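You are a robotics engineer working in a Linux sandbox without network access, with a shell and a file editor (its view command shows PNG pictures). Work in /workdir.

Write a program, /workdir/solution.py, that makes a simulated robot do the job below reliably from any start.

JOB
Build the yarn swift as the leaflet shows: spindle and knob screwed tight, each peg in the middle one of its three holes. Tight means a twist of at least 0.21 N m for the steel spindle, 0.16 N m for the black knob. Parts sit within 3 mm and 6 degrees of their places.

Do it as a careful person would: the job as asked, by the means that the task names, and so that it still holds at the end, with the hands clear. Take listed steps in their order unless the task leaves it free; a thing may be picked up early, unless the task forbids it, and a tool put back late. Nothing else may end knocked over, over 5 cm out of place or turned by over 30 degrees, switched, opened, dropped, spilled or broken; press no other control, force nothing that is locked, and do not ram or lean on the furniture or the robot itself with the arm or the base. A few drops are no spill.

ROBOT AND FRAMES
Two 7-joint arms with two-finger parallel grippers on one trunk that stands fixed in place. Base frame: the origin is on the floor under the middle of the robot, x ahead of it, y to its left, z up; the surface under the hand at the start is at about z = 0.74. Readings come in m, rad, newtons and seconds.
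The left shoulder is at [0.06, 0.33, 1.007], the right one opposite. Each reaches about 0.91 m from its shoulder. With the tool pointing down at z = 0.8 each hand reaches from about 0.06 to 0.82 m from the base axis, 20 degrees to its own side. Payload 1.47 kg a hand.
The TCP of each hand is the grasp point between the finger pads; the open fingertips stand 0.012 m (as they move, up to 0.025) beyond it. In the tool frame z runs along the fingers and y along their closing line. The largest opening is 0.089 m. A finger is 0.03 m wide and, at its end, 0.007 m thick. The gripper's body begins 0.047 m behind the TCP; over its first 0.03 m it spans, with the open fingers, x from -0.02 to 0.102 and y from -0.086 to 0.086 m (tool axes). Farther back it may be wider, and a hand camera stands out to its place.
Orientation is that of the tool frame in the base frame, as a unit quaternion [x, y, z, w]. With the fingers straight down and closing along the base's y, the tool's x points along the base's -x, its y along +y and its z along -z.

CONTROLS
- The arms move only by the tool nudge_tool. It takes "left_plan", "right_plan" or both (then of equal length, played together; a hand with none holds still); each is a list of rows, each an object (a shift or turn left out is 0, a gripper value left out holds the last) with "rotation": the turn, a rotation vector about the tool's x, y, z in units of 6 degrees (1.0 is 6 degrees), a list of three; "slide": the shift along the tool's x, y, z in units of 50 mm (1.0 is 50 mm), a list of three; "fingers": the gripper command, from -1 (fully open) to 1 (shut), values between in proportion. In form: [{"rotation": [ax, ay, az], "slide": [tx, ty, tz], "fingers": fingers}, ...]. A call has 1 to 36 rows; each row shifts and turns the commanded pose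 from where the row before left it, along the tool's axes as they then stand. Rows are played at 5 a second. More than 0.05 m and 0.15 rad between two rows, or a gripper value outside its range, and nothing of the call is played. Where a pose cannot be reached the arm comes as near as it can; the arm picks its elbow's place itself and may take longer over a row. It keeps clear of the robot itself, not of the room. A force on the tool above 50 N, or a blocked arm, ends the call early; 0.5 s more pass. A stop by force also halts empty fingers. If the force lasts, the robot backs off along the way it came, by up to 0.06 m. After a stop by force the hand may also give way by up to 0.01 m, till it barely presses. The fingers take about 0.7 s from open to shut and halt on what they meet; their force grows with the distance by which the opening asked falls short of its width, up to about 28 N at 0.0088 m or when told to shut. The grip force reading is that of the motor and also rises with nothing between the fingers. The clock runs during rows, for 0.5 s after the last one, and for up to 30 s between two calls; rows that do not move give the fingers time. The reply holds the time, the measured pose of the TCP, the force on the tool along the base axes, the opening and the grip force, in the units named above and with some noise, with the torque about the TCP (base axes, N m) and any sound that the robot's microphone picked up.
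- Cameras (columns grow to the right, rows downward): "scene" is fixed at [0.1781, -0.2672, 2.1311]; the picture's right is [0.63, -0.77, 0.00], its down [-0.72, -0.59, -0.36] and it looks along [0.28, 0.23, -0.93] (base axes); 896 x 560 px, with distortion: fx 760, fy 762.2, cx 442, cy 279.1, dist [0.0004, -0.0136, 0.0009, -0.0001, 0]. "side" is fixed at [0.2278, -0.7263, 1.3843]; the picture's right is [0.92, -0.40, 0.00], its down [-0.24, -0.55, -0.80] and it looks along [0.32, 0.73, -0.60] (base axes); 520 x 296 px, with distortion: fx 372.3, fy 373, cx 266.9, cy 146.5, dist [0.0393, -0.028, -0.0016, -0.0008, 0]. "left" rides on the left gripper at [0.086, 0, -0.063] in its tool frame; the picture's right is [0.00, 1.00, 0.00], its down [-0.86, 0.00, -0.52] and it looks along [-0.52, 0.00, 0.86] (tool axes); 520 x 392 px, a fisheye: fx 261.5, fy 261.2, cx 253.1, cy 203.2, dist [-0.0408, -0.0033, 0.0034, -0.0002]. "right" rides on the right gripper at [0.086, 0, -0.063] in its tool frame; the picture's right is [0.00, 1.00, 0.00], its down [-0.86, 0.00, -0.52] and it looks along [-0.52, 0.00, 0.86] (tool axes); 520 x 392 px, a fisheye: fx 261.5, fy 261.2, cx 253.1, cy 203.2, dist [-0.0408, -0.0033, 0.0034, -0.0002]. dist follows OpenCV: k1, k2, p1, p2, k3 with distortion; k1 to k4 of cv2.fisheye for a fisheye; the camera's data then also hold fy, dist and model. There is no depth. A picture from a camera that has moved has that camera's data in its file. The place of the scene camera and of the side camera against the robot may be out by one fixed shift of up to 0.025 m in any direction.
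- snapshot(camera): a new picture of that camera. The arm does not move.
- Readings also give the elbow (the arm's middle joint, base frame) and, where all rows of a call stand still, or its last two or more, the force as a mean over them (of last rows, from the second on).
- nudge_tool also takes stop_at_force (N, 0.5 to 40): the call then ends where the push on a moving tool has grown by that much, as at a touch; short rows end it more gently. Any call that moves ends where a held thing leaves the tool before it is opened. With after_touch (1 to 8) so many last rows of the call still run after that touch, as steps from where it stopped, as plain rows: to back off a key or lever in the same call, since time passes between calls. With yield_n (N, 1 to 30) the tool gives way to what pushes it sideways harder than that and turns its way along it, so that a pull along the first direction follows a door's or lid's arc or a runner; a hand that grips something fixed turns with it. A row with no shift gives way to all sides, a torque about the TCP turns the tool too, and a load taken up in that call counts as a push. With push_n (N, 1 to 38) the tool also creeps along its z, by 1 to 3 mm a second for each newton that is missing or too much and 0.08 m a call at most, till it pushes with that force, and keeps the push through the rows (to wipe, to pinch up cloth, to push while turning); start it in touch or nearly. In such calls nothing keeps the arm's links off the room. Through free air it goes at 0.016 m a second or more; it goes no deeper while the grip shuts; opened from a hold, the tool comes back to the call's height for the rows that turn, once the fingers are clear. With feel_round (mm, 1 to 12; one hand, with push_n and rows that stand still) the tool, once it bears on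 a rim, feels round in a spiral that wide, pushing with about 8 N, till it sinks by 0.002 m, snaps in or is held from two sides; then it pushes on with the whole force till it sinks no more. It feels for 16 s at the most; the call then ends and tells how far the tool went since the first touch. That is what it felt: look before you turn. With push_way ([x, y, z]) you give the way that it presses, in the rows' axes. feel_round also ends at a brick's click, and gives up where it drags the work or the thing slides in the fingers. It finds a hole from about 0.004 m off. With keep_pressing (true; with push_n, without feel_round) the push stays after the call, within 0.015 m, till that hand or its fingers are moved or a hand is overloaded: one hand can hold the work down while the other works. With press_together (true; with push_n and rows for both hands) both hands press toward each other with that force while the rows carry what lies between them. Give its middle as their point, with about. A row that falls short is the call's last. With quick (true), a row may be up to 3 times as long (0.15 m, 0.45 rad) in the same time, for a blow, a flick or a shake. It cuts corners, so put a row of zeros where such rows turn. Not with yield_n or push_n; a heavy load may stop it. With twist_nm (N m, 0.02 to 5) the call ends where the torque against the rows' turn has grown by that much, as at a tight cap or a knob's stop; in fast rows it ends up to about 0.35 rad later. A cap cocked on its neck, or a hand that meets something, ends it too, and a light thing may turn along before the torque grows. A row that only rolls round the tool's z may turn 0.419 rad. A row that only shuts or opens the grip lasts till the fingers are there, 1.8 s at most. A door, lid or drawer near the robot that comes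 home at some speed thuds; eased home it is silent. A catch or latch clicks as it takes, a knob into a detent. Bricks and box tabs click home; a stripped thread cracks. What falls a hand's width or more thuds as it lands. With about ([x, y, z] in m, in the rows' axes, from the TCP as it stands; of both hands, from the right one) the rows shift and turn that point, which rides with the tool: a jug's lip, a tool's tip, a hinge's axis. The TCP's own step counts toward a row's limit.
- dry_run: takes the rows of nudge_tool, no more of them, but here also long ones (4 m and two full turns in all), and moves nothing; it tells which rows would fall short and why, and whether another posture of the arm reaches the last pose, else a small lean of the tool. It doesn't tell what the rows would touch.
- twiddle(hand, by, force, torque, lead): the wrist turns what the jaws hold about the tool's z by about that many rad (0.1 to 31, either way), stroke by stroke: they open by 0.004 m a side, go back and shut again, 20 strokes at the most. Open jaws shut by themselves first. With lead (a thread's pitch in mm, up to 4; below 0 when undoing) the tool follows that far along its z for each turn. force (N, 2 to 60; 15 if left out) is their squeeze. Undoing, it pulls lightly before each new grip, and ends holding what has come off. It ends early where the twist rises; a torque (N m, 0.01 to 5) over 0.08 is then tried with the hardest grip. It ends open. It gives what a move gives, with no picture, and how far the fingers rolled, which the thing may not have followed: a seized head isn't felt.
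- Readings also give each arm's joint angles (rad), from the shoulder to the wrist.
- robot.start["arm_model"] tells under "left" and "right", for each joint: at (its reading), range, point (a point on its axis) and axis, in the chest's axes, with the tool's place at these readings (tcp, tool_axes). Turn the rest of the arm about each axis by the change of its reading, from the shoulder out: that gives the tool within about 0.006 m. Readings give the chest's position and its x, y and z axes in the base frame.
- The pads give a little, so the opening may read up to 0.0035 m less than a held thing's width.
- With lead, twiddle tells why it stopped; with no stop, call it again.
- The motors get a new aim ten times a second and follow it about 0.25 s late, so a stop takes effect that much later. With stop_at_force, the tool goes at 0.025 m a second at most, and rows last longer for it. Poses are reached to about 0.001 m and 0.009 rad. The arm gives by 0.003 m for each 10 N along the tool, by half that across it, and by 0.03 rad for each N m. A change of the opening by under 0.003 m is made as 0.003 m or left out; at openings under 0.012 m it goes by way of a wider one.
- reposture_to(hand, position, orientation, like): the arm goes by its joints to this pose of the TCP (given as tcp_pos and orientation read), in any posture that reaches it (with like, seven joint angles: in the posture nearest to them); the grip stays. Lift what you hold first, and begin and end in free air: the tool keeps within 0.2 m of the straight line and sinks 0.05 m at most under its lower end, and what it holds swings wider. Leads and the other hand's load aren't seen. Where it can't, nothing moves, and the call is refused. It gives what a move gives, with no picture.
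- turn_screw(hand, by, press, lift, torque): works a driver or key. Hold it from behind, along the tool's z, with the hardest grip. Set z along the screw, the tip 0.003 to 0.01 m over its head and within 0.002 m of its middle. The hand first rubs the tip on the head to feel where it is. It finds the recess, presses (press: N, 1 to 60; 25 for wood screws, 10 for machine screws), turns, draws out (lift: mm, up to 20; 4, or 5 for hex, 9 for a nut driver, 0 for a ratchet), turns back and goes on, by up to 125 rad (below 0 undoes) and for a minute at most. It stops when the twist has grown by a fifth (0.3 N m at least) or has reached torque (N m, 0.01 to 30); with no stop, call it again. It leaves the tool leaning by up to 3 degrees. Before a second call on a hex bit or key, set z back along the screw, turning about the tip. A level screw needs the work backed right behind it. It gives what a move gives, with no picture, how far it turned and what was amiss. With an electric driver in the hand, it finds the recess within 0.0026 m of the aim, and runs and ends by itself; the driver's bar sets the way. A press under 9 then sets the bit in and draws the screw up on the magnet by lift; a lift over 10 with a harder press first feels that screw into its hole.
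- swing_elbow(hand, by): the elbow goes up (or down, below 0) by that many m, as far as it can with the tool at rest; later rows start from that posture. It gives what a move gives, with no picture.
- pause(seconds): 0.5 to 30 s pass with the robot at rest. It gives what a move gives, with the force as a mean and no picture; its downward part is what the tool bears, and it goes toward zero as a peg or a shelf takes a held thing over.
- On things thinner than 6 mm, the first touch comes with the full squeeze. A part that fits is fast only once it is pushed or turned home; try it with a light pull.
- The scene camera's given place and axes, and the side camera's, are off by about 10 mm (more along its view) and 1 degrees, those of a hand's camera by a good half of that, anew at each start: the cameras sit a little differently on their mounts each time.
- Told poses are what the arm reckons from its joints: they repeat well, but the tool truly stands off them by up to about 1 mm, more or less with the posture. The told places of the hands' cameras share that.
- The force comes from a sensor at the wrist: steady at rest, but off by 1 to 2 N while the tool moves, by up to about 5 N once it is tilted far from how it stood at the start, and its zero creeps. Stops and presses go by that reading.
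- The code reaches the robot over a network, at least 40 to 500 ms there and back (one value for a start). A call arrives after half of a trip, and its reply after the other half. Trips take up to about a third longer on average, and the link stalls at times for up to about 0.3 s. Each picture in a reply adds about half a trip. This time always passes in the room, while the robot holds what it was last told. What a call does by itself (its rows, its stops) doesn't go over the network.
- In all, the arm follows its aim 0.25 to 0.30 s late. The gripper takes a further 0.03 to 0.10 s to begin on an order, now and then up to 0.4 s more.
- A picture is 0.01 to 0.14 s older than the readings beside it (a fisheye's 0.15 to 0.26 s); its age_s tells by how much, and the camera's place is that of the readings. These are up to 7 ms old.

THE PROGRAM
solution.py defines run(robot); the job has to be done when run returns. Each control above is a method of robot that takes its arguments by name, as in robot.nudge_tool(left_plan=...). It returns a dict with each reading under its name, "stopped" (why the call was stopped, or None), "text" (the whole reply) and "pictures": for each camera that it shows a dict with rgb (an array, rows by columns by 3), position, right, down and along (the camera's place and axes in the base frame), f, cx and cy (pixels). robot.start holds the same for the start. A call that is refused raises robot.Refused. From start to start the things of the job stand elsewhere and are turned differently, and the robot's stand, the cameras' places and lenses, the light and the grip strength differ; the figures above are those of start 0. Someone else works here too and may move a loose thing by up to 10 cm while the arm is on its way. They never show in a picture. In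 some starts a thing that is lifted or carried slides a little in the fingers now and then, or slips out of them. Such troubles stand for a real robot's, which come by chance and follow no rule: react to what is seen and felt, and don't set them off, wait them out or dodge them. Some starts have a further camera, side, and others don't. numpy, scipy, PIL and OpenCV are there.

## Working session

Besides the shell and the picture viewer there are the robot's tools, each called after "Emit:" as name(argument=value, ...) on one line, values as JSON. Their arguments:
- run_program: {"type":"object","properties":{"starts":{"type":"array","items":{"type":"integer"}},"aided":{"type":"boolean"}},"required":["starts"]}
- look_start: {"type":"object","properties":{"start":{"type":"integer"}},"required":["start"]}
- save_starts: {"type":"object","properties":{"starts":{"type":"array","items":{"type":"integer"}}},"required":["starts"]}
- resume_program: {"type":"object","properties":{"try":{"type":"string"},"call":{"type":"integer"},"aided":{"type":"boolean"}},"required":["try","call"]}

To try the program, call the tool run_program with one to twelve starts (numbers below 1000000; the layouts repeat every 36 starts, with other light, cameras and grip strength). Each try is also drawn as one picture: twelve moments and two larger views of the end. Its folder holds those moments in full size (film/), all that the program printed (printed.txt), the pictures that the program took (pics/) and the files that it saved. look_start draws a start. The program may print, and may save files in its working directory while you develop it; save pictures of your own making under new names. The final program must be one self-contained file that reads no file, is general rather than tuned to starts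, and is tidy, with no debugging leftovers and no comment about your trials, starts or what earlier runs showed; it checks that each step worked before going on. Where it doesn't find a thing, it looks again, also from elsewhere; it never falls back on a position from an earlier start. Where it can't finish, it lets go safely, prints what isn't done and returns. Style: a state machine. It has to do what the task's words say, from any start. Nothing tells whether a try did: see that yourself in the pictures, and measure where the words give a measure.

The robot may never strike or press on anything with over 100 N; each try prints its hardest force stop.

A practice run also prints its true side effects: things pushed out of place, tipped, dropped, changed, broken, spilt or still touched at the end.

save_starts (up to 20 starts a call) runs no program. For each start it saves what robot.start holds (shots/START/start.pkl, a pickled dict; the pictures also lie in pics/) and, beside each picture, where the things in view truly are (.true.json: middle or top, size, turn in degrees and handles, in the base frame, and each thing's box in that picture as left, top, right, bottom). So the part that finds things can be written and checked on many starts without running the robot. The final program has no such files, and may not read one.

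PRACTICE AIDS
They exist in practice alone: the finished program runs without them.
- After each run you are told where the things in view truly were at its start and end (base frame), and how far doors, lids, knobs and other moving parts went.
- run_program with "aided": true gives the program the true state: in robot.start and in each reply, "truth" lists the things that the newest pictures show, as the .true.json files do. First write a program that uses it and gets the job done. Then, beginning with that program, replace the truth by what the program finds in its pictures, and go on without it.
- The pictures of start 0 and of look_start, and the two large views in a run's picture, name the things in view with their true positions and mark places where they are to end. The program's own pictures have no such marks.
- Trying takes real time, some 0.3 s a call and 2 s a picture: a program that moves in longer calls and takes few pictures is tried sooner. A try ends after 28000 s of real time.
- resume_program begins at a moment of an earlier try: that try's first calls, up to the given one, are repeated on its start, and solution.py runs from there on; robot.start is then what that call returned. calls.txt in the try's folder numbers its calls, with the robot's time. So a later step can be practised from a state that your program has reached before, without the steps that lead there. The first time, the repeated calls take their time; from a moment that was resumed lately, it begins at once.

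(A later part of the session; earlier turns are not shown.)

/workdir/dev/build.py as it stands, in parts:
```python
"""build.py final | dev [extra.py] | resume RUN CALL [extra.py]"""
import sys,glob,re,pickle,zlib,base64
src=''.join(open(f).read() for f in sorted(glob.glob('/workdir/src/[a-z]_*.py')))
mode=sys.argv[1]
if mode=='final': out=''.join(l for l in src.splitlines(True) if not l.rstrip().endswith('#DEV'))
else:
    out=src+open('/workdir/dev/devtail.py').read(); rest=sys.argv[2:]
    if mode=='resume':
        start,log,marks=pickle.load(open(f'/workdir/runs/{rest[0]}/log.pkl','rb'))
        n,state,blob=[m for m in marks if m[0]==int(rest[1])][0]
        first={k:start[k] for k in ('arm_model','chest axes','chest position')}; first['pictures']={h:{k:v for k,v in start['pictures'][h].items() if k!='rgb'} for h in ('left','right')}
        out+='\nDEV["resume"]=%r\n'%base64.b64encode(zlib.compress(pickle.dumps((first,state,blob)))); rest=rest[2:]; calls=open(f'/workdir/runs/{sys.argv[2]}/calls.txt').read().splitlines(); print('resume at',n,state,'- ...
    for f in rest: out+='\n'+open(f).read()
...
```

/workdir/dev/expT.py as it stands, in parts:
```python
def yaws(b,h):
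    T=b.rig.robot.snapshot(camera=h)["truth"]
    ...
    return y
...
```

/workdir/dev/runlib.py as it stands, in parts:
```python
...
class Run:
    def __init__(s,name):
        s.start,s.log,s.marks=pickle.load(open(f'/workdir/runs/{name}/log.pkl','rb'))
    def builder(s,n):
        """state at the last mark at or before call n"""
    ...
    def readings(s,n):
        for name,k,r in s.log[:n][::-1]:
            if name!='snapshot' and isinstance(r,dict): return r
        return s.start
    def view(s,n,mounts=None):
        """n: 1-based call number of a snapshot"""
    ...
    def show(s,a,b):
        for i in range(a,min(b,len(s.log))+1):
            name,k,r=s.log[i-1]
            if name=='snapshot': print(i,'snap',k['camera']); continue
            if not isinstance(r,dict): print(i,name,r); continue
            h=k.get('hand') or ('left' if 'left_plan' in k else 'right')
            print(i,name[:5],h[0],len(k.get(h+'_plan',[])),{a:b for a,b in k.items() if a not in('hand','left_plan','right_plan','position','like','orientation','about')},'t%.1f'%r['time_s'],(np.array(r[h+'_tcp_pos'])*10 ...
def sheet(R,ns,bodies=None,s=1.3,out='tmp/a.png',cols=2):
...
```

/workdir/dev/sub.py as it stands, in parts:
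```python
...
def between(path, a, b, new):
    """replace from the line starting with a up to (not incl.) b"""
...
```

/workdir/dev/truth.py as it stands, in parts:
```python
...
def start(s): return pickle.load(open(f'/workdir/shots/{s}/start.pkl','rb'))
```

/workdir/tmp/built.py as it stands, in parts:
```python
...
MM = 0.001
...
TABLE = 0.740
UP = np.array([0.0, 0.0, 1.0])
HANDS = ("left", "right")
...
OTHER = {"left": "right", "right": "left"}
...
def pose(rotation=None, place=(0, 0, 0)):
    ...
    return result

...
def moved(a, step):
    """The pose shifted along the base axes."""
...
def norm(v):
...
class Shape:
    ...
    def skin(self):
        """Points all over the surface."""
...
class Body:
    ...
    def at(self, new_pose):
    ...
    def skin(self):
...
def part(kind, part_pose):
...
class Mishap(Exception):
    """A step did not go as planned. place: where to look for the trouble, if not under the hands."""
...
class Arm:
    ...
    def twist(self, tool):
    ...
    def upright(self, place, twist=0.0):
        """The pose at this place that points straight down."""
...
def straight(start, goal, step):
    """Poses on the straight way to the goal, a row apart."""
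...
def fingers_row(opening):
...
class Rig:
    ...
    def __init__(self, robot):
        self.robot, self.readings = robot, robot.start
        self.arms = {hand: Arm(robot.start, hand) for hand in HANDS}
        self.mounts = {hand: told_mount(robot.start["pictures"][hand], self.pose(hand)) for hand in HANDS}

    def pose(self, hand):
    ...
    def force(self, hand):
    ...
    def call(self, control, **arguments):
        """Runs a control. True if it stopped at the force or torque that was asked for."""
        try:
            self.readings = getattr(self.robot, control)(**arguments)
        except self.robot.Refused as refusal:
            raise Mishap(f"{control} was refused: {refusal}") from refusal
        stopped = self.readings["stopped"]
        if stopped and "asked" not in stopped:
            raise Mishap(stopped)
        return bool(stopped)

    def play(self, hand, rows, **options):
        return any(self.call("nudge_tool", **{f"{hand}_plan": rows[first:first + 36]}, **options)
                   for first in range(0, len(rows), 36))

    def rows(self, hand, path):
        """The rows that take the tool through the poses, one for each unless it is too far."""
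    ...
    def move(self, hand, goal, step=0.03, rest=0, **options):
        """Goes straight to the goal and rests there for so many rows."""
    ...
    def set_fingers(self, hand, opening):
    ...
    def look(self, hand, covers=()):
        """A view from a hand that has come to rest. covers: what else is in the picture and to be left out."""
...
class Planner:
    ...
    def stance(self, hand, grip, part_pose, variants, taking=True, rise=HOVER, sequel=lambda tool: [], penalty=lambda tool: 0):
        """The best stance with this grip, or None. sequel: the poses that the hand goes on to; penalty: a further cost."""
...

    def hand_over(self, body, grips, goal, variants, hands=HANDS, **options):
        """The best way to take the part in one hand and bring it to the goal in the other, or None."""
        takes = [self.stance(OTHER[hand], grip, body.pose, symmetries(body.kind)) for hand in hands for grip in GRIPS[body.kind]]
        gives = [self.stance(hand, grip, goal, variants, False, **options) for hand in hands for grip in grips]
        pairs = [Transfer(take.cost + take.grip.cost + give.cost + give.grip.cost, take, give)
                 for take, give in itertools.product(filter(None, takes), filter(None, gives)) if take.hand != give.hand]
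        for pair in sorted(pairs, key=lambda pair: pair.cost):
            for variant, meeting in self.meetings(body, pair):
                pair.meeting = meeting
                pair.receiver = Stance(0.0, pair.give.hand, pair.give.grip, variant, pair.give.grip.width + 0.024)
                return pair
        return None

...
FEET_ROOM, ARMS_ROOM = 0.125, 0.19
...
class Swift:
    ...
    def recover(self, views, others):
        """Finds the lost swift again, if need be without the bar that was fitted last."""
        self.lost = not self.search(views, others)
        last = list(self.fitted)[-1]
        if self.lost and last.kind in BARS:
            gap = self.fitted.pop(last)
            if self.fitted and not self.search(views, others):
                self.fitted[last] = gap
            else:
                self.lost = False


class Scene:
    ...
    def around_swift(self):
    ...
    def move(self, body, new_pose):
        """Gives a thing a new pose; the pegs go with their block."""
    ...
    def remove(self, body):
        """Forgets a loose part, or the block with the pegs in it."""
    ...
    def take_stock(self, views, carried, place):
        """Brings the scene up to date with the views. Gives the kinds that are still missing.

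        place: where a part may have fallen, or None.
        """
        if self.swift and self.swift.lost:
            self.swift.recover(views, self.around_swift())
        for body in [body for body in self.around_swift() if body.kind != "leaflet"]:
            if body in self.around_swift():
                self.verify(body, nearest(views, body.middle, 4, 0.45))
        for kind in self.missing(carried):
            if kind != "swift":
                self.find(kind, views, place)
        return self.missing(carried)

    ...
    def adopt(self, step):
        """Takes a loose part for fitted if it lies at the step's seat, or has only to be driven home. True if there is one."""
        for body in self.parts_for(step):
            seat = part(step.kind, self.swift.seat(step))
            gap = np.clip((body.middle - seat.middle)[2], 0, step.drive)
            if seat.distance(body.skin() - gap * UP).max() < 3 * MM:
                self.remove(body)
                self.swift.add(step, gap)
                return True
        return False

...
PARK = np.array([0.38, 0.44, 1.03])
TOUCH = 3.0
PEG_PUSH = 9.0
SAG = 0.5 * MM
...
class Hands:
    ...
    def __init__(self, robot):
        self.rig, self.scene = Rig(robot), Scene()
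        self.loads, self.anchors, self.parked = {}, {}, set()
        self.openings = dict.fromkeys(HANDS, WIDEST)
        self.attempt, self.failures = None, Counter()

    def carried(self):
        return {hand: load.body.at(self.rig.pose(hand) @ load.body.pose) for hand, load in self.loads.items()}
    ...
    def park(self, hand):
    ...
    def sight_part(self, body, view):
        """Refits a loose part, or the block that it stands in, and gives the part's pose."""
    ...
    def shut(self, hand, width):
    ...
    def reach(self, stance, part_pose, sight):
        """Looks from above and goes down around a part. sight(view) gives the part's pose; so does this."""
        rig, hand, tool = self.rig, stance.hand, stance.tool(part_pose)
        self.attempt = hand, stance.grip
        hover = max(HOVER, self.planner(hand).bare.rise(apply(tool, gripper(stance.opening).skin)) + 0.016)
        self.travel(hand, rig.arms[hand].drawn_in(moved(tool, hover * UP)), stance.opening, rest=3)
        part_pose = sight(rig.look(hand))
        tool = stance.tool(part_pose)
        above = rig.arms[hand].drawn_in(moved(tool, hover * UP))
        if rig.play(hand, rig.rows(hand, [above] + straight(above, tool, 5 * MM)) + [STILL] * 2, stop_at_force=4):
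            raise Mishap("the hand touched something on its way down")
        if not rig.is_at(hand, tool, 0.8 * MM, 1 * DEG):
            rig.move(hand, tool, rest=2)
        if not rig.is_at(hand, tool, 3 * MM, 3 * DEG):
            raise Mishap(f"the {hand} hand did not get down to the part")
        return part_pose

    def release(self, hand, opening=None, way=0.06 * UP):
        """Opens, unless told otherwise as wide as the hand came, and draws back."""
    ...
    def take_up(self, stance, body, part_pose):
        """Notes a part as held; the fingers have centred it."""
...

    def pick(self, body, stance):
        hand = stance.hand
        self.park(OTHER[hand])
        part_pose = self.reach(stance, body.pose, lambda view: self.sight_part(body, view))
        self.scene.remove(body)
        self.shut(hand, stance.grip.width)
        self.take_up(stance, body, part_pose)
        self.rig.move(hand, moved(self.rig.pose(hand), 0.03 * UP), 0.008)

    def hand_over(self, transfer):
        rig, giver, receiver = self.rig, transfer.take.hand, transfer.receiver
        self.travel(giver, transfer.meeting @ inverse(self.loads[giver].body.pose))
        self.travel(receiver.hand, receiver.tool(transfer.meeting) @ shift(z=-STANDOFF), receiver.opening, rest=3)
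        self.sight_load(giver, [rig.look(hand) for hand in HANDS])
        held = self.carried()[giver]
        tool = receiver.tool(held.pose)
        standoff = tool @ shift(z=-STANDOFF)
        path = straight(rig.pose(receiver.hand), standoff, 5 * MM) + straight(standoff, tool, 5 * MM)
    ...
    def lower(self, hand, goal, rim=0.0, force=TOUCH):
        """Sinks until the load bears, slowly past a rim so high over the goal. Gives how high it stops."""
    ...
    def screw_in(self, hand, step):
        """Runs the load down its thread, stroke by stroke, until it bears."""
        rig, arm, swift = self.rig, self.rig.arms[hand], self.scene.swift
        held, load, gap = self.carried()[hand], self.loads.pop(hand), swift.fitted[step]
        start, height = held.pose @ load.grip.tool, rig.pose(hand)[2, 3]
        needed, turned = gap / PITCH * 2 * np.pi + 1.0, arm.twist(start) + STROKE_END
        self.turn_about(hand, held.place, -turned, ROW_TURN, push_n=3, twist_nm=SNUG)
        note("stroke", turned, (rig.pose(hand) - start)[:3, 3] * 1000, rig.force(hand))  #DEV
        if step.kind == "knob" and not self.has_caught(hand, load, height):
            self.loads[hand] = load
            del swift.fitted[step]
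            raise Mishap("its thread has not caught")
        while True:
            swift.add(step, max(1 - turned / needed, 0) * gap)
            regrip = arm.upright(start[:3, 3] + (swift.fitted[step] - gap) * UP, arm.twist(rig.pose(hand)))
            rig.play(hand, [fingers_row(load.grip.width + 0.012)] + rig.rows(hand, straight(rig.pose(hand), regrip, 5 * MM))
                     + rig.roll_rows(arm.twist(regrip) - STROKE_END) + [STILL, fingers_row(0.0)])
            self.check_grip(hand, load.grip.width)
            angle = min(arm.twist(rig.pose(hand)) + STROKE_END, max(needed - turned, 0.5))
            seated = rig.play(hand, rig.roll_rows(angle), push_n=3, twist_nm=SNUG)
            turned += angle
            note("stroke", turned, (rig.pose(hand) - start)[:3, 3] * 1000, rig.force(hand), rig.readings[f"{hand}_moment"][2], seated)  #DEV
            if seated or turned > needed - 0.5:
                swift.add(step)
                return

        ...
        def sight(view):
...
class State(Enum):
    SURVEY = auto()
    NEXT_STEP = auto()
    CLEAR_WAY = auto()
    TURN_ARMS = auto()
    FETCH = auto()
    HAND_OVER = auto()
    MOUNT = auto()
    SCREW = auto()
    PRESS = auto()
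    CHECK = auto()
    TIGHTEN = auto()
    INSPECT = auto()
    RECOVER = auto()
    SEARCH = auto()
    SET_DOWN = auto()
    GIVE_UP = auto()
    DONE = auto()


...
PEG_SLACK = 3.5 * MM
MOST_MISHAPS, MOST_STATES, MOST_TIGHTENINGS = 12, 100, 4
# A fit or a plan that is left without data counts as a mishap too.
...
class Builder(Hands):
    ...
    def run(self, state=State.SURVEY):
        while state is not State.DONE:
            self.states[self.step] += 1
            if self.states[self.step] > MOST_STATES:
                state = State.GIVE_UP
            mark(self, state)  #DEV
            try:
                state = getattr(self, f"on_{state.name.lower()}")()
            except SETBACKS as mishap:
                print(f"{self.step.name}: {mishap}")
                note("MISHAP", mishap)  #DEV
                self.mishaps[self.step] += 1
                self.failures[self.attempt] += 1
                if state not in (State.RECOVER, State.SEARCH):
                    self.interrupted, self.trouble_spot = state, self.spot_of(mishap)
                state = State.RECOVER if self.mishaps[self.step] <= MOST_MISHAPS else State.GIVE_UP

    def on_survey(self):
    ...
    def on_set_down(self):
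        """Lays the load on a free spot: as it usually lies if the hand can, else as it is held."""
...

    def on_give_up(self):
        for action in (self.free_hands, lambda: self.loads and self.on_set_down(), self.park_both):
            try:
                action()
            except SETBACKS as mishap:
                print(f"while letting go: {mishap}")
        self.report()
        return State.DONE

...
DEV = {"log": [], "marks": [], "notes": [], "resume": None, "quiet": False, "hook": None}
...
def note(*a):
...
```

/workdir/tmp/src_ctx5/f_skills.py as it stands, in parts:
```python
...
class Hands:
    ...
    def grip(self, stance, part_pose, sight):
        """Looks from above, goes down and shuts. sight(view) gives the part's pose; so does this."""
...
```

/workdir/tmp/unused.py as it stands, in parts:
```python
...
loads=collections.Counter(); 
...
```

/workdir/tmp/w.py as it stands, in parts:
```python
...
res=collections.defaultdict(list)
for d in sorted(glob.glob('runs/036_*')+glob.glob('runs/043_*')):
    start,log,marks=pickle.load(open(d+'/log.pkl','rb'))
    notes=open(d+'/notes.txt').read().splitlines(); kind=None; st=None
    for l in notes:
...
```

```bash
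cd /workdir; cp -r src tmp/src_before_p16; cat > tmp/p16.py <<'E'
import sys; sys.path.insert(0,'/workdir/dev'); from sub import *
# regrip from a relaxed arm, with more room
sub(K,'''            regrip = arm.upright(start[:3, 3] + (swift.fitted[step] - gap) * UP, arm.twist(rig.pose(hand)))
            rig.play(hand, [fingers_row(load.grip.width + 0.012)] + rig.rows(hand, straight(rig.pose(hand), regrip, 5 * MM))
''','''            # The arm gives while it grips, so the way back is reckoned once the fingers are open.
            rig.set_fingers(hand, load.grip.width + 0.026)
            regrip = arm.upright(start[:3, 3] + (swift.fitted[step] - gap) * UP, arm.twist(rig.pose(hand)))
            rig.play(hand, rig.rows(hand, straight(rig.pose(hand), regrip, 5 * MM))
''')
# refit the swift after trouble near it
sub(S,'''        if self.swift and self.swift.lost:
            self.swift.recover(views, self.around_swift())
''','''        swift = self.swift
        if swift and swift.fitted and (swift.lost or norm((place - swift.centre)[:2]) < ARMS_ROOM):
            swift.recover(views, self.around_swift())
''')
sub(S,'place: where a part may have fallen, or None.','place: where a part may have fallen or the swift been shifted, or None.')
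sub(S,'"""Finds the lost swift again, if need be','"""Finds the swift again, if need be')
sub(S,'.max() < 3 * MM:\n                self.remove(body)','.max() < (8 if step.torque else 3) * MM:\n                self.remove(body)')
# weight check
sub(K,'''        self.attempt, self.failures = None, Counter()
''','''        self.attempt, self.failures = None, Counter()
        self.unladen = 0.0
''')
sub(K,'''        part_pose = sight(rig.look(hand))
        tool = stance.tool(part_pose)
''','''        self.unladen, part_pose = rig.force(hand)[2], sight(rig.look(hand))
        tool = stance.tool(part_pose)
''')
between(K,'    def pick(self','    def hand_over(self','''    def pick(self, body, stance):
        """Lifts a loose part. If more hangs on it than any part weighs, it is set back."""
        rig, hand = self.rig, stance.hand
        self.park(OTHER[hand])
        part_pose = self.reach(stance, body.pose, lambda view: self.sight_part(body, view))
        self.scene.remove(body)
        self.shut(hand, stance.grip.width)
        self.take_up(stance, body, part_pose)
        down = rig.pose(hand)
        rig.move(hand, moved(down, 0.03 * UP), 0.008)
        note("weight", self.unladen - rig.force(hand)[2])  #DEV
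        if self.unladen - rig.force(hand)[2] > HEAVIEST:
            rig.move(hand, down, 0.004)
            self.release(hand)
            raise Mishap(f"the {body.kind} does not come free")

''')
sub(K,'TOUCH = 3.0\n','TOUCH, HEAVIEST = 3.0, 3.2\n')
# overloads and the last resort
sub(A,'self.robot, self.readings = robot, robot.start\n','self.robot, self.readings, self.overloads = robot, robot.start, 0\n')
sub(A,'''            raise Mishap(stopped)
''','''            self.overloads += "passed its limit" in stopped
            raise Mishap(stopped)
''')
sub(M,'MOST_MISHAPS, MOST_STATES, MOST_TIGHTENINGS = 12, 100, 4','MOST_MISHAPS, MOST_OVERLOADS, MOST_STATES, MOST_TIGHTENINGS = 12, 2, 100, 4')
sub(M,'''                state = State.RECOVER if self.mishaps[self.step] <= MOST_MISHAPS else State.GIVE_UP
''','''                hopeless = self.mishaps[self.step] > MOST_MISHAPS or self.rig.overloads > MOST_OVERLOADS
                state = State.GIVE_UP if hopeless else State.RECOVER
''')
sub(M,'''    def on_give_up(self):
        for action in (self.free_hands, lambda: self.loads and self.on_set_down(), self.park_both):
''','''    def let_go(self):
        """Lowers whatever is still held straight down until it bears, and releases it."""
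        for hand, body in self.carried().items():
            self.lower(hand, moved(self.rig.pose(hand), (TABLE - body.skin()[:, 2].min()) * UP))
            self.release(hand)

    def on_give_up(self):
        for action in (self.free_hands, lambda: self.loads and self.on_set_down(), self.let_go, self.park_both):
''')
E
python3 tmp/p16.py && python3 dev/build.py final && python3 tmp/unused.py | head -4
cat > tmp/w2.py <<'E'
import sys; sys.path.insert(0,'/workdir/dev')
from runlib import *
import collections,os
res=collections.defaultdict(list)
for d in sorted(glob.glob('runs/033_*')+glob.glob('runs/036_*')+glob.glob('runs/043_*')+glob.glob('runs/045_*')):
    if not os.path.exists(d+'/log.pkl'): continue
    R=Run(os.path.basename(d)); log=R.log; kind=st=None
    for l in open(d+'/notes.txt').read().splitlines():
        w=l.split()
        if not l.startswith(' '): st=w[2]
        elif w[1]=='sight': kind=w[2]; snap=int(w[0])
        elif w[1]=='grip' and st in('FETCH','CLEAR_WAY'):
            n=int(w[0]); h='left' if 'left_plan' in log[n-1][1] else 'right'
            if n<len(log) and log[n][0]=='nudge_tool' and h+'_plan' in log[n][1] and 'fingers' not in log[n][1][h+'_plan'][0]:
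                res[kind].append(R.readings(snap)[h+'_contact_force'][2]-log[n][2][h+'_contact_force'][2])
    for k,(n,state,blob) in enumerate(R.marks[:-1]):
        if state!='SEARCH': continue
        try:
            b=R.builder(n); sw=b.scene.swift
            if not sw or not sw.fitted or sw.lost or norm((b.trouble_spot-sw.centre)[:2])>=ARMS_ROOM: continue
            ns=[i for i in range(n+1,R.marks[k+1][0]+1) if log[i-1][0]=='snapshot'][:2 if b.loads else 3]
            views=[R.view(i) for i in ns]
            for v in views: v.grippers+= [ld.body.at(v.grippers[HANDS.index(h)].pose@ld.body.pose) for h,ld in b.loads.items()]
            c,y,m=sw.centre.copy(),np.array(list(sw.yaws.values())),len(sw.fitted)
            sw.recover(views,b.scene.around_swift())
            print(d[5:],n,b.step.name,b.interrupted.name,'load'*bool(b.loads),'LOST'*sw.lost,'POP'*(len(sw.fitted)!=m),((sw.centre-c)[:2]*1000).round(1),np.degrees(np.array(list(sw.yaws.values()))-y).round(0))
        except Exception as e: print(d,n,'err',repr(e)[:80])
for k,v in res.items(): print(k,len(v),'weight mean %.2f max %.2f'%(np.mean(v),np.max(v)))
E
timeout 560 python3 tmp/w2.py
```

```text
2585 lines
never read: ['_', '__bool__']
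undefined: []
long lines []
[]
033_start28 99 spindle SCREW load LOST  [0. 0.] [0. 0.]
033_start28 278 spindle FETCH    [-0.   0.3] [ 0. -0.]
033_start28 416 knob SCREW load   [ 0.3 -0.2] [0. 0. 0. 0.]
033_start28 430 knob SCREW load   [ 0.5 -0.4] [0. 0. 0. 0.]
033_start28 444 knob SCREW load   [ 0.3 -0.1] [ 0.  0.  0. -0.]
033_start43 476 peg 3 CHECK    [0.4 0. ] [ 0.  0. -0. -0.]
033_start43 500 peg 3 HAND_OVER    [0.3 0.3] [-0.  0. -0. -0.]
033_start43 573 peg 3 PRESS    [ 0.6 -0.2] [ 1.  0. -0. -0.]
033_start43 581 peg 3 PRESS    [ 0.7 -0.1] [ 1.  0. -0. -0.]
033_start43 595 peg 3 FETCH    [ 0.6 -0.4] [ 1.  0.  0. -0.]
033_start43 679 peg 3 CHECK    [0.7 0. ] [ 0.  0.  0. -0.]
033_start43 687 peg 3 FETCH    [0.3 0. ] [-0.  0. -0. -0.]
033_start43 696 peg 3 FETCH    [0.3 0. ] [-0.  0. -0. -0.]
033_start43 705 peg 3 FETCH    [0.4 0.1] [-0.  0. -0. -0.]
033_start43 715 peg 3 FETCH    [0.4 0.1] [-0.  0.  0. -0.]
033_start43 724 peg 3 FETCH    [0.3 0.1] [-0.  0. -0. -0.]
033_start43 734 peg 3 FETCH    [0.3 0.1] [-0.  0. -0. -0.]
033_start47 98 walnut foot FETCH    [0.3 0.8] [0.]
033_start47 188 spacer MOUNT    [-0.8 -0.7] [ 0. -0.]
033_start58 62 walnut foot FETCH    [0.5 0.1] [-0.]
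033_start67 96 spindle SCREW load LOST  [0. 0.] [0. 0.]
033_start69 444 peg 3 CHECK    [-0.1  0.4] [ 0. -0. -0. -0.]
036_start74 180 spindle TIGHTEN    [-0.8 -0.4] [-0. -0.]
036_start74 252 spindle TIGHTEN    [-0.9  0.2] [-0. -0.]
036_start77 193 spindle TIGHTEN    [0.8 0.2] [-0.  0.]
036_start80 201 upper ring MOUNT    [0.  0.5] [-0. -0.  0. -0.]
036_start80 214 upper ring FETCH    [0.1 0.6] [-0.  0.  0.  0.]
036_start80 225 upper ring FETCH    [-0.1  0.3] [-0.  0.  0.  1.]
043_start92 174 lower ring MOUNT    [-0.3 -0.5] [ 0. -0.]
043_start92 361 peg 2 MOUNT load   [-0.6  0.1] [0. 1. 0. 0.]
045_start106 205 spindle TIGHTEN    [-1.9 -0.5] [0. 0.]
045_start106 311 lower ring MOUNT    [ 0.9 -0.2] [-1. -1.]
walnut 112 weight mean 1.10 max 1.70
beech 79 weight mean 1.25 max 2.00
spindle 40 weight mean 1.43 max 3.50
spacer 42 weight mean 0.24 max 0.70
ring 79 weight mean 0.49 max 1.20
knob 45 weight mean 0.29 max 0.70
block 144 weight mean 0.22 max 0.70
peg 7 weight mean 0.17 max 0.40
```

```bash
cd /workdir && wc -l solution.py src/*.py && python3 tmp/unused.py; diff <(cat tmp/final_v2.py) solution.py
```

```text
  2585 solution.py
   312 src/a_geometry.py
   556 src/b_vision.py
   204 src/c_arms.py
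   316 src/d_plan.py
   330 src/e_scene.py
   471 src/f_skills.py
   437 src/g_machine.py
  5211 total
never read: ['_', '__bool__']
undefined: []
long lines []
[]
['# Poses (4 x 4 matrices)', '# Shapes', "# Each part's origin is the middle of its underside as it sits in the finished swift.", '# The ways in which each part can lie; the first is the usual one.', '# Pictures', "# The materials against which a part's outline cannot be made out.", "# Fitting a part's outline to pictures", "# Dark side faces merge with their shadows, so the top face's border is used as well.", '# Searching the table', '# The arms', '# Ways to hold the parts', '# Planning', '# The job and the table', '# A cross has the same outline after each quarter turn, so one that roughly fits has made none.', '# Skills', "# Camera places, headings and tilts for the left hand; the right hand's are their mirror images.", '# The arm gives while it grips, so the way back is reckoned once the fingers are open.', '# The state machine', '# A fit or a plan that is left without data counts as a mishap too.']
984c984
<         self.robot, self.readings = robot, robot.start
---
>         self.robot, self.readings, self.overloads = robot, robot.start, 0
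1016a1017
>             self.overloads += "passed its limit" in stopped
1526c1527
<         """Finds the lost swift again, if need be without the bar that was fitted last."""
---
>         """Finds the swift again, if need be without the bar that was fitted last."""
1582c1583
<         place: where a part may have fallen, or None.
---
>         place: where a part may have fallen or the swift been shifted, or None.
1584,1585c1585,1587
<         if self.swift and self.swift.lost:
<             self.swift.recover(views, self.around_swift())
---
>         swift = self.swift
>         if swift and swift.fitted and (swift.lost or norm((place - swift.centre)[:2]) < ARMS_ROOM):
>             swift.recover(views, self.around_swift())
1654c1656
<             if seat.distance(body.skin() - gap * UP).max() < 3 * MM:
---
>             if seat.distance(body.skin() - gap * UP).max() < (8 if step.torque else 3) * MM:
1722c1724
< TOUCH = 3.0
---
> TOUCH, HEAVIEST = 3.0, 3.2
1751a1754
>         self.unladen = 0.0
1881c1884
<         part_pose = sight(rig.look(hand))
---
>         self.unladen, part_pose = rig.force(hand)[2], sight(rig.look(hand))
1915c1918,1919
<         hand = stance.hand
---
>         """Lifts a loose part. If more hangs on it than any part weighs, it is set back."""
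>         rig, hand = self.rig, stance.hand
1921c1925,1930
<         self.rig.move(hand, moved(self.rig.pose(hand), 0.03 * UP), 0.008)
---
>         down = rig.pose(hand)
>         rig.move(hand, moved(down, 0.03 * UP), 0.008)
>         if self.unladen - rig.force(hand)[2] > HEAVIEST:
>             rig.move(hand, down, 0.004)
>             self.release(hand)
>             raise Mishap(f"the {body.kind} does not come free")
2100a2110,2111
>             # The arm gives while it grips, so the way back is reckoned once the fingers are open.
>             rig.set_fingers(hand, load.grip.width + 0.026)
2102c2113
<             rig.play(hand, [fingers_row(load.grip.width + 0.012)] + rig.rows(hand, straight(rig.pose(hand), regrip, 5 * MM))
---
>             rig.play(hand, rig.rows(hand, straight(rig.pose(hand), regrip, 5 * MM))
2177c2188
< MOST_MISHAPS, MOST_STATES, MOST_TIGHTENINGS = 12, 100, 4
---
> MOST_MISHAPS, MOST_OVERLOADS, MOST_STATES, MOST_TIGHTENINGS = 12, 2, 100, 4
2207c2218,2219
<                 state = State.RECOVER if self.mishaps[self.step] <= MOST_MISHAPS else State.GIVE_UP
---
>                 hopeless = self.mishaps[self.step] > MOST_MISHAPS or self.rig.overloads > MOST_OVERLOADS
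>                 state = State.GIVE_UP if hopeless else State.RECOVER
2547a2560,2565
>     def let_go(self):
>         """Lowers whatever is still held straight down until it bears, and releases it."""
>         for hand, body in self.carried().items():
>             self.lower(hand, moved(self.rig.pose(hand), (TABLE - body.skin()[:, 2].min()) * UP))
>             self.release(hand)
> 
2549c2567
<         for action in (self.free_hands, lambda: self.loads and self.on_set_down(), self.park_both):
---
>         for action in (self.free_hands, lambda: self.loads and self.on_set_down(), self.let_go, self.park_both):
```

```bash
cd /workdir && cat tmp/w2.py; ls runs | tail -40
```

```text
import sys; sys.path.insert(0,'/workdir/dev')
from runlib import *
import collections,os
res=collections.defaultdict(list)
for d in sorted(glob.glob('runs/033_*')+glob.glob('runs/036_*')+glob.glob('runs/043_*')+glob.glob('runs/045_*')):
    if not os.path.exists(d+'/log.pkl'): continue
    R=Run(os.path.basename(d)); log=R.log; kind=st=None
    for l in open(d+'/notes.txt').read().splitlines():
        w=l.split()
        if not l.startswith(' '): st=w[2]
        elif w[1]=='sight': kind=w[2]; snap=int(w[0])
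        elif w[1]=='grip' and st in('FETCH','CLEAR_WAY'):
            n=int(w[0]); h='left' if 'left_plan' in log[n-1][1] else 'right'
            if n<len(log) and log[n][0]=='nudge_tool' and h+'_plan' in log[n][1] and 'fingers' not in log[n][1][h+'_plan'][0]:
                res[kind].append(R.readings(snap)[h+'_contact_force'][2]-log[n][2][h+'_contact_force'][2])
    for k,(n,state,blob) in enumerate(R.marks[:-1]):
        if state!='SEARCH': continue
        try:
            b=R.builder(n); sw=b.scene.swift
            if not sw or not sw.fitted or sw.lost or norm((b.trouble_spot-sw.centre)[:2])>=ARMS_ROOM: continue
            ns=[i for i in range(n+1,R.marks[k+1][0]+1) if log[i-1][0]=='snapshot'][:2 if b.loads else 3]
            views=[R.view(i) for i in ns]
            for v in views: v.grippers+= [ld.body.at(v.grippers[HANDS.index(h)].pose@ld.body.pose) for h,ld in b.loads.items()]
            c,y,m=sw.centre.copy(),np.array(list(sw.yaws.values())),len(sw.fitted)
            sw.recover(views,b.scene.around_swift())
            print(d[5:],n,b.step.name,b.interrupted.name,'load'*bool(b.loads),'LOST'*sw.lost,'POP'*(len(sw.fitted)!=m),((sw.centre-c)[:2]*1000).round(1),np.degrees(np.array(list(sw.yaws.values()))-y).round(0))
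        except Exception as e: print(d,n,'err',repr(e)[:80])
for k,v in res.items(): print(k,len(v),'weight mean %.2f max %.2f'%(np.mean(v),np.max(v)))
042_start29
043_start100
043_start89
043_start90
043_start91
043_start92
043_start93
043_start94
043_start95
043_start96
043_start97
043_start98
043_start99
044_start101
044_start102
044_start103
044_start104
044_start105
044_start106
044_start107
044_start108
044_start109
044_start110
044_start111
044_start112
045_start106
046_start113
046_start114
046_start115
046_start116
046_start117
046_start118
046_start119
046_start120
046_start121
046_start122
046_start123
046_start124
047_start121
048_start121
```

```bash
cd /workdir && cat > tmp/w3.py <<'E'
import sys; sys.path.insert(0,'/workdir/dev')
from runlib import *
import collections,os
res=collections.defaultdict(list)
for d in sorted(glob.glob('runs/033_*')+glob.glob('runs/036_*')+glob.glob('runs/043_*')+glob.glob('runs/045_*')):
    if not os.path.exists(d+'/log.pkl'): continue
    R=Run(os.path.basename(d)); log=R.log; kind=st=None
    for l in open(d+'/notes.txt').read().splitlines():
        w=l.split()
        if not l.startswith(' '): st=w[2]
        elif w[1]=='sight': kind=w[2]; snap=int(w[0])
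        elif w[1]=='grip' and st in('FETCH','CLEAR_WAY'):
            n=int(w[0]); h='left' if 'left_plan' in log[n-1][1] else 'right'
            if n<len(log) and log[n][0]=='nudge_tool' and h+'_plan' in log[n][1] and 'fingers' not in log[n][1][h+'_plan'][0]:
                res[kind].append((round(R.readings(snap)[h+'_contact_force'][2]-log[n][2][h+'_contact_force'][2],2),d[5:],n))
for k,v in res.items(): print(k,len(v),sorted(v)[-4:])
E
time python3 tmp/w3.py; sed -n '1870,1945p' solution.py
```

```text
walnut 112 [(1.6, '036_start88', 45), (1.7, '033_start48', 46), (1.7, '036_start80', 181), (1.7, '043_start96', 45)]
beech 79 [(1.8, '033_start28', 45), (1.8, '043_start99', 153), (2.0, '033_start61', 59), (2.0, '036_start85', 38)]
spindle 40 [(1.8, '043_start96', 61), (1.9, '033_start47', 123), (1.9, '036_start76', 78), (3.5, '033_start28', 232)]
spacer 42 [(0.6, '033_start28', 334), (0.6, '033_start47', 184), (0.6, '043_start90', 133), (0.7, '036_start78', 144)]
ring 79 [(0.9, '045_start106', 307), (1.0, '036_start73', 154), (1.1, '033_start43', 191), (1.2, '043_start93', 141)]
knob 45 [(0.6, '033_start69', 220), (0.6, '043_start90', 206), (0.6, '043_start96', 200), (0.7, '043_start100', 222)]
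block 144 [(0.7, '036_start76', 256), (0.7, '036_start87', 355), (0.7, '036_start88', 360), (0.7, '043_start93', 349)]
peg 7 [(0.2, '033_start69', 469), (0.3, '033_start43', 608), (0.4, '033_start43', 591), (0.4, '033_start43', 620)]
    def shut(self, hand, width):
        self.rig.set_fingers(hand, 0.0)
        self.check_grip(hand, width)

    def check_grip(self, hand, width):
        if not -4.5 * MM < self.rig.opening(hand) - width < 3.2 * MM:
            raise Mishap("the fingers did not close on the part")

    def reach(self, stance, part_pose, sight):
        """Looks from above and goes down around a part. sight(view) gives the part's pose; so does this."""
        rig, hand, tool = self.rig, stance.hand, stance.tool(part_pose)
        self.attempt = hand, stance.grip
        hover = max(HOVER, self.planner(hand).bare.rise(apply(tool, gripper(stance.opening).skin)) + 0.016)
        self.travel(hand, rig.arms[hand].drawn_in(moved(tool, hover * UP)), stance.opening, rest=3)
        self.unladen, part_pose = rig.force(hand)[2], sight(rig.look(hand))
        tool = stance.tool(part_pose)
        above = rig.arms[hand].drawn_in(moved(tool, hover * UP))
        if rig.play(hand, rig.rows(hand, [above] + straight(above, tool, 5 * MM)) + [STILL] * 2, stop_at_force=4):
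            raise Mishap("the hand touched something on its way down")
        if not rig.is_at(hand, tool, 0.8 * MM, 1 * DEG):
            rig.move(hand, tool, rest=2)
        if not rig.is_at(hand, tool, 3 * MM, 3 * DEG):
            raise Mishap(f"the {hand} hand did not get down to the part")
        return part_pose

    def release(self, hand, opening=None, way=0.06 * UP):
        """Opens, unless told otherwise as wide as the hand came, and draws back."""
        rig = self.rig
        self.loads.pop(hand, None)
        self.anchors.pop(hand, None)
        path = straight(rig.pose(hand), moved(rig.pose(hand), way), 0.015)
        rig.play(hand, [fingers_row(opening or self.openings[hand])] + rig.rows(hand, path) + [STILL] * 3)

    def back_off(self, hand):
        """Rises clear of the work. Only a part that comes along freely stays in the hand."""
        rig = self.rig
        if hand in self.loads and rig.opening(hand) > self.loads[hand].grip.width - 4.5 * MM:
            rise = self.planner(hand).bare.rise(apply(rig.pose(hand), self.outline_points(hand)), 2)
            if not rig.move(hand, moved(rig.pose(hand), max(rise + 0.01, 0.0) * UP), 4 * MM, stop_at_force=6):
                return
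        self.release(hand)

    def take_up(self, stance, body, part_pose):
        """Notes a part as held; the fingers have centred it."""
        x, _, z = (inverse(self.rig.pose(stance.hand)) @ stance.tool(part_pose))[:3, 3]
        self.loads[stance.hand] = Load(body.at(shift(x, 0, z) @ inverse(stance.grip.tool)), stance.grip)

    def pick(self, body, stance):
        """Lifts a loose part. If more hangs on it than any part weighs, it is set back."""
        rig, hand = self.rig, stance.hand
        self.park(OTHER[hand])
        part_pose = self.reach(stance, body.pose, lambda view: self.sight_part(body, view))
        self.scene.remove(body)
        self.shut(hand, stance.grip.width)
        self.take_up(stance, body, part_pose)
        down = rig.pose(hand)
        rig.move(hand, moved(down, 0.03 * UP), 0.008)
        if self.unladen - rig.force(hand)[2] > HEAVIEST:
            rig.move(hand, down, 0.004)
            self.release(hand)
            raise Mishap(f"the {body.kind} does not come free")

    def hand_over(self, transfer):
        rig, giver, receiver = self.rig, transfer.take.hand, transfer.receiver
        self.travel(giver, transfer.meeting @ inverse(self.loads[giver].body.pose))
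        self.travel(receiver.hand, receiver.tool(transfer.meeting) @ shift(z=-STANDOFF), receiver.opening, rest=3)
        self.sight_load(giver, [rig.look(hand) for hand in HANDS])
        held = self.carried()[giver]
        tool = receiver.tool(held.pose)
        standoff = tool @ shift(z=-STANDOFF)
        path = straight(rig.pose(receiver.hand), standoff, 5 * MM) + straight(standoff, tool, 5 * MM)
        try:
            if rig.play(receiver.hand, rig.rows(receiver.hand, path) + [STILL] * 2, stop_at_force=4):
                raise Mishap("the hand touched the part that it was to take over")
            rig.move_exactly(receiver.hand, tool)
            self.shut(receiver.hand, receiver.grip.width)
real	0m2.883s
user	0m1.643s
sys	0m1.177s
```

```bash
cd /workdir && awk '$1>=90 && $1<=300' runs/033_start28/notes.txt | cut -c1-170 | head -90
```

```text
   92 gap 13.68 [0.30 0.0 0.20]
   94 gap 13.68 [0.50 -0.20 0.40]
   96 gap -0.22 [0.30 -0.20 0.60]
96 t=221 SCREW spindle
   97 stroke 4.56 [-0.20 -0.11 -0.72] [0.90 0.20 3.1]
   98 pull False 7.60 -0.30
   98 MISHAP its thread has not caught
98 t=232 RECOVER spindle
99 t=234 SEARCH spindle
   103 missing []
103 t=246 MOUNT spindle
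   105 slid? 0.83 44 51 0.89 45 50
   105 load 1 [-0.34 0.02 -0.00] [0.07 -0.35 0.00] 0.83 44
   105 cross beech foot 0.08 25 199
   105 swift [0.0 0.0 0.0] [70.2 160.1]
   105 MISHAP the swift is not where it was
105 t=253 RECOVER spindle
106 t=255 SEARCH spindle
   110 cross beech foot 0.18 79 373
   110 cross beech foot 0.03 17 450
   110 cross beech foot 0.04 22 465
   110 cross beech foot 0.04 21 445
   110 cross beech foot 0.05 24 448
   110 cross beech foot 0.05 42 224
   110 cross beech foot 0.06 21 250
   110 cross beech foot 0.09 41 244
   110 cross beech foot 0.03 9 267
   110 cross beech foot 0.06 22 254
   110 missing ['swift']
   112 slid? 0.74 43 51 0.94 49 51
   112   ERR spindle [0.10 -0.43 -3.1] tilt 0 2.07
   112 load 1 [0.02 0.00 1.9] [0.04 -1.9 0.01] 0.94 49
   114 put 10.26
   114 MISHAP the spindle does not come to rest on the table there
114 t=275 RECOVER spindle
115 t=281 SEARCH spindle
   119 cross beech foot 0.20 92 374
   119 cross beech foot 0.03 16 462
   119 cross beech foot 0.04 23 438
   119 cross beech foot 0.05 22 455
   119 cross beech foot 0.04 25 462
   119 cross beech foot 0.09 44 213
   119 cross beech foot 0.06 20 251
   119 cross beech foot 0.05 15 245
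   119 cross beech foot 0.06 16 248
   119 cross beech foot 0.07 21 257
   119 missing ['swift']
   121 slid? 0.87 45 49 0.95 48 50
   121   ERR spindle [-0.43 -0.97 -2.8] tilt 0 0.59
   121 load 1 [-1.5 0.09 -0.01] [-0.10 -0.53 0.00] 0.87 45
   123 put 25.61
   123 MISHAP the spindle does not come to rest on the table there
123 t=300 RECOVER spindle
124 t=305 SEARCH spindle
   128 cross beech foot 0.16 74 382
   128 cross beech foot 0.03 21 446
   128 cross beech foot 0.04 24 463
   128 cross beech foot 0.05 23 444
   128 cross beech foot 0.05 25 426
   128 cross beech foot 0.09 24 218
   128 cross beech foot 0.06 17 253
   128 cross beech foot 0.09 41 245
   128 cross beech foot 0.05 16 242
   128 cross beech foot 0.05 12 246
   128 missing ['swift']
   130   ERR spindle [0.21 -0.05 -3.3] tilt 2 0.35
   130 load 1 [1.6 -0.22 0.02] [0.04 -0.04 0.00] 0.92 48
   132 put 21.77
   132 MISHAP the spindle does not come to rest on the table there
132 t=323 RECOVER spindle
133 t=329 SEARCH spindle
   137 cross beech foot 0.16 80 375
   137 cross beech foot 0.04 25 443
   137 cross beech foot 0.03 12 439
   137 cross beech foot 0.03 23 457
   137 cross beech foot 0.04 25 459
   137 cross beech foot 0.07 22 241
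   137 cross beech foot 0.05 15 248
   137 cross beech foot 0.04 13 242
   137 cross beech foot 0.09 40 245
   137 cross beech foot 0.07 28 254
   137 missing ['swift']
   138 !! right hand out of reach, approached as far as the arm can: row 11 (row 11: joint 1 at its end (1 is at the shoulder); short by 0.007 m and 0.052 rad)
   138 travel fell short right [-17.2 35.7 -74.8] [3.058, -1.049, -1.599, 1.435, -1.07, 1.578, 0.873]
   139 !! right hand out of reach, approached as far as the arm can: row 1 (row 1: joint 1 at its end (1 is at the shoulder); short by 0.017 m and 0.0 rad)
   140 REFUSED reposture_to it found no way there; nothing moved
   140 MISHAP reposture_to was refused: it found no way there; nothing moved
140 t=344 RECOVER spindle
141 t=345 SEARCH spindle
   145 cross beech foot 0.14 75 374
```

```bash
cd /workdir && sed -n '2040,2175p' solution.py
```

```text
                return
        raise Mishap("it does not go home")

    def is_held_back(self, hand):
        """Whether the load resists a short lift."""
        self.rig.move(hand, moved(self.rig.pose(hand), 4 * MM * UP))
        return self.rig.force(hand)[2] < self.loads[hand].hanging - 1.7

    def stand_peg(self, hand, step, variant):
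        """Feels the arm beside the hole, finds the hole by light touches and pushes the peg in so far that it stands."""
        view, seat = self.line_up(hand, step, variant)
        face = self.peck(hand, moved(seat, 11 * MM * self.scene.swift.seat(step)[:3, 0]), step.drive, PECKS[0], True)
        face -= self.gauge(hand, view, face + SAG - step.drive)
        for k, aside in enumerate(PECKS):
            gap = self.peck(hand, seat, face, aside, k == 0)
            home = moved(self.rig.pose(hand), -gap * UP)
            if gap < face - 1.4 * MM or self.is_held_back(hand):
                gap = self.lower(hand, home, gap, PEG_PUSH)
                if gap < face - 3.5 * MM:
                    return
        raise Mishap("it does not find its hole")

    def press(self, hand, seat):
        """Takes a peg that stands in its hole by the neck and pushes it home with the palm. Gives the gap that is left.

        The other hand bears down on the arm's far end in step, so that the arm stays level.
        """
        rig, arm, holder = self.rig, self.rig.arms[hand], OTHER[hand]
        home = arm.upright(seat[:3, 3] + (2 * SHAPES["peg"].middle[2] - PALM) * UP, arm.twist(rig.pose(hand)))

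        def feel(expected):
            over = moved(home, (expected + 8 * MM) * UP)
            rig.play(hand, [fingers_row(0.026)] + rig.rows(hand, straight(rig.pose(hand), over, 5 * MM)))
            return self.lower(hand, home, expected)

        gap = feel(0.012)
        for force, good in PRESSES:
            rig.set_fingers(hand, 0.0)
            rig.shift_both({hand: home[:3, 3] - force * GIVE * UP, holder: self.anchors[holder][:3, 3] - 0.6 * force * GIVE * UP},
                           1.5 * MM, stop_at_force=40)
            pressed = (rig.pose(hand) - home)[2, 3] + 1.3 * MM
            gap = min(feel(pressed), pressed)
            if gap < good:
                break
        return gap

    def has_caught(self, hand, load, height):
        """Whether the knob has sunk onto its thread since the hand was at that height, or else holds against a light pull."""
        rig, now = self.rig, self.rig.pose(hand)
        if now[2, 3] < height - 1.5 * MM:
            return True
        caught = (rig.move(hand, moved(now, 8 * MM * UP), 0.7 * MM, rest=2, stop_at_force=1.8)
                  or rig.force(hand)[2] < load.hanging - 1.0)
        if caught:
            rig.move(hand, moved(now, 1 * MM * UP), 1.5 * MM)
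        return caught

    def screw_in(self, hand, step):
        """Runs the load down its thread, stroke by stroke, until it bears."""
        rig, arm, swift = self.rig, self.rig.arms[hand], self.scene.swift
        held, load, gap = self.carried()[hand], self.loads.pop(hand), swift.fitted[step]
        start, height = held.pose @ load.grip.tool, rig.pose(hand)[2, 3]
        needed, turned = gap / PITCH * 2 * np.pi + 1.0, arm.twist(start) + STROKE_END
        self.turn_about(hand, held.place, -turned, ROW_TURN, push_n=3, twist_nm=SNUG)
        if step.kind == "knob" and not self.has_caught(hand, load, height):
            self.loads[hand] = load
            del swift.fitted[step]
            raise Mishap("its thread has not caught")
        while True:
            swift.add(step, max(1 - turned / needed, 0) * gap)
            # The arm gives while it grips, so the way back is reckoned once the fingers are open.
            rig.set_fingers(hand, load.grip.width + 0.026)
            regrip = arm.upright(start[:3, 3] + (swift.fitted[step] - gap) * UP, arm.twist(rig.pose(hand)))
            rig.play(hand, rig.rows(hand, straight(rig.pose(hand), regrip, 5 * MM))
                     + rig.roll_rows(arm.twist(regrip) - STROKE_END) + [STILL, fingers_row(0.0)])
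            self.check_grip(hand, load.grip.width)
            angle = min(arm.twist(rig.pose(hand)) + STROKE_END, max(needed - turned, 0.5))
            seated = rig.play(hand, rig.roll_rows(angle), push_n=3, twist_nm=SNUG)
            turned += angle
            if seated or turned > needed - 0.5:
                swift.add(step)
                return

    def reach_swift(self, stance, name):
        """Goes down around a fitted part, and gives its pose."""
        def sight(view):
            self.sight_swift([view])
            return self.scene.swift.bodies()[name].pose

        return self.reach(stance, self.scene.swift.bodies()[name].pose, sight)

    def hold_swift(self, stance, name):
        self.reach_swift(stance, name)
        self.shut(stance.hand, stance.grip.width)
        self.anchors[stance.hand] = self.rig.pose(stance.hand)

    def tighten(self, stance, step):
        """Turns a screw on, stroke by stroke, until two strokes end with a twist to spare. Gives the lesser of the best two."""
        rig, hand, twists = self.rig, stance.hand, [0.0, 0.0]
        self.reach_swift(stance, step.name)
        centre, start = self.scene.swift.centre, rig.pose(hand)
        zero = rig.torque(hand, centre)
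        for _ in range(16):
            self.shut(hand, stance.grip.width)
            if self.turn_about(hand, centre, -TIGHTENING_STROKE, 0.04, twist_nm=HARDEST_TWIST):
                twists.append(0.8 * HARDEST_TWIST)
            else:
                twists.append(rig.torque(hand, centre) - zero)
            if sorted(twists)[-2] > AMPLE_TWIST:
                break
            rig.play(hand, [fingers_row(stance.opening)] + rig.rows(hand, straight(rig.pose(hand), start, 5 * MM)) + [STILL])
        self.release(hand)
        return sorted(twists)[-2]

    def turn_about(self, hand, centre, angle, step, **options):
        """Turns the tool about the upright line through centre, at the height of the TCP."""
        tool, count = self.rig.pose(hand), int(abs(angle) / step) + 1
        about = apply(inverse(tool), np.r_[centre[:2], tool[2, 3]])
        rows = [{"rotation": (UP @ tool[:3, :3] * angle / count / (6 * DEG)).tolist()}] * count
        return self.rig.play(hand, rows, about=about.tolist(), **options)


# ---------------------------------------------------------------------------------------------
# The state machine
# ---------------------------------------------------------------------------------------------

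class State(Enum):
    SURVEY = auto()
    NEXT_STEP = auto()
    CLEAR_WAY = auto()
    TURN_ARMS = auto()
    FETCH = auto()
    HAND_OVER = auto()
    MOUNT = auto()
    SCREW = auto()
    PRESS = auto()
```

```bash
cd /workdir && python3 dev/build.py final && python3 tmp/unused.py | head -3 && cp solution.py tmp/final_v3.py && md5sum solution.py
```

```text
2585 lines
never read: ['_', '__bool__']
undefined: []
long lines []
493a00b7a2bff744ac48e501b88282d3  solution.py
```

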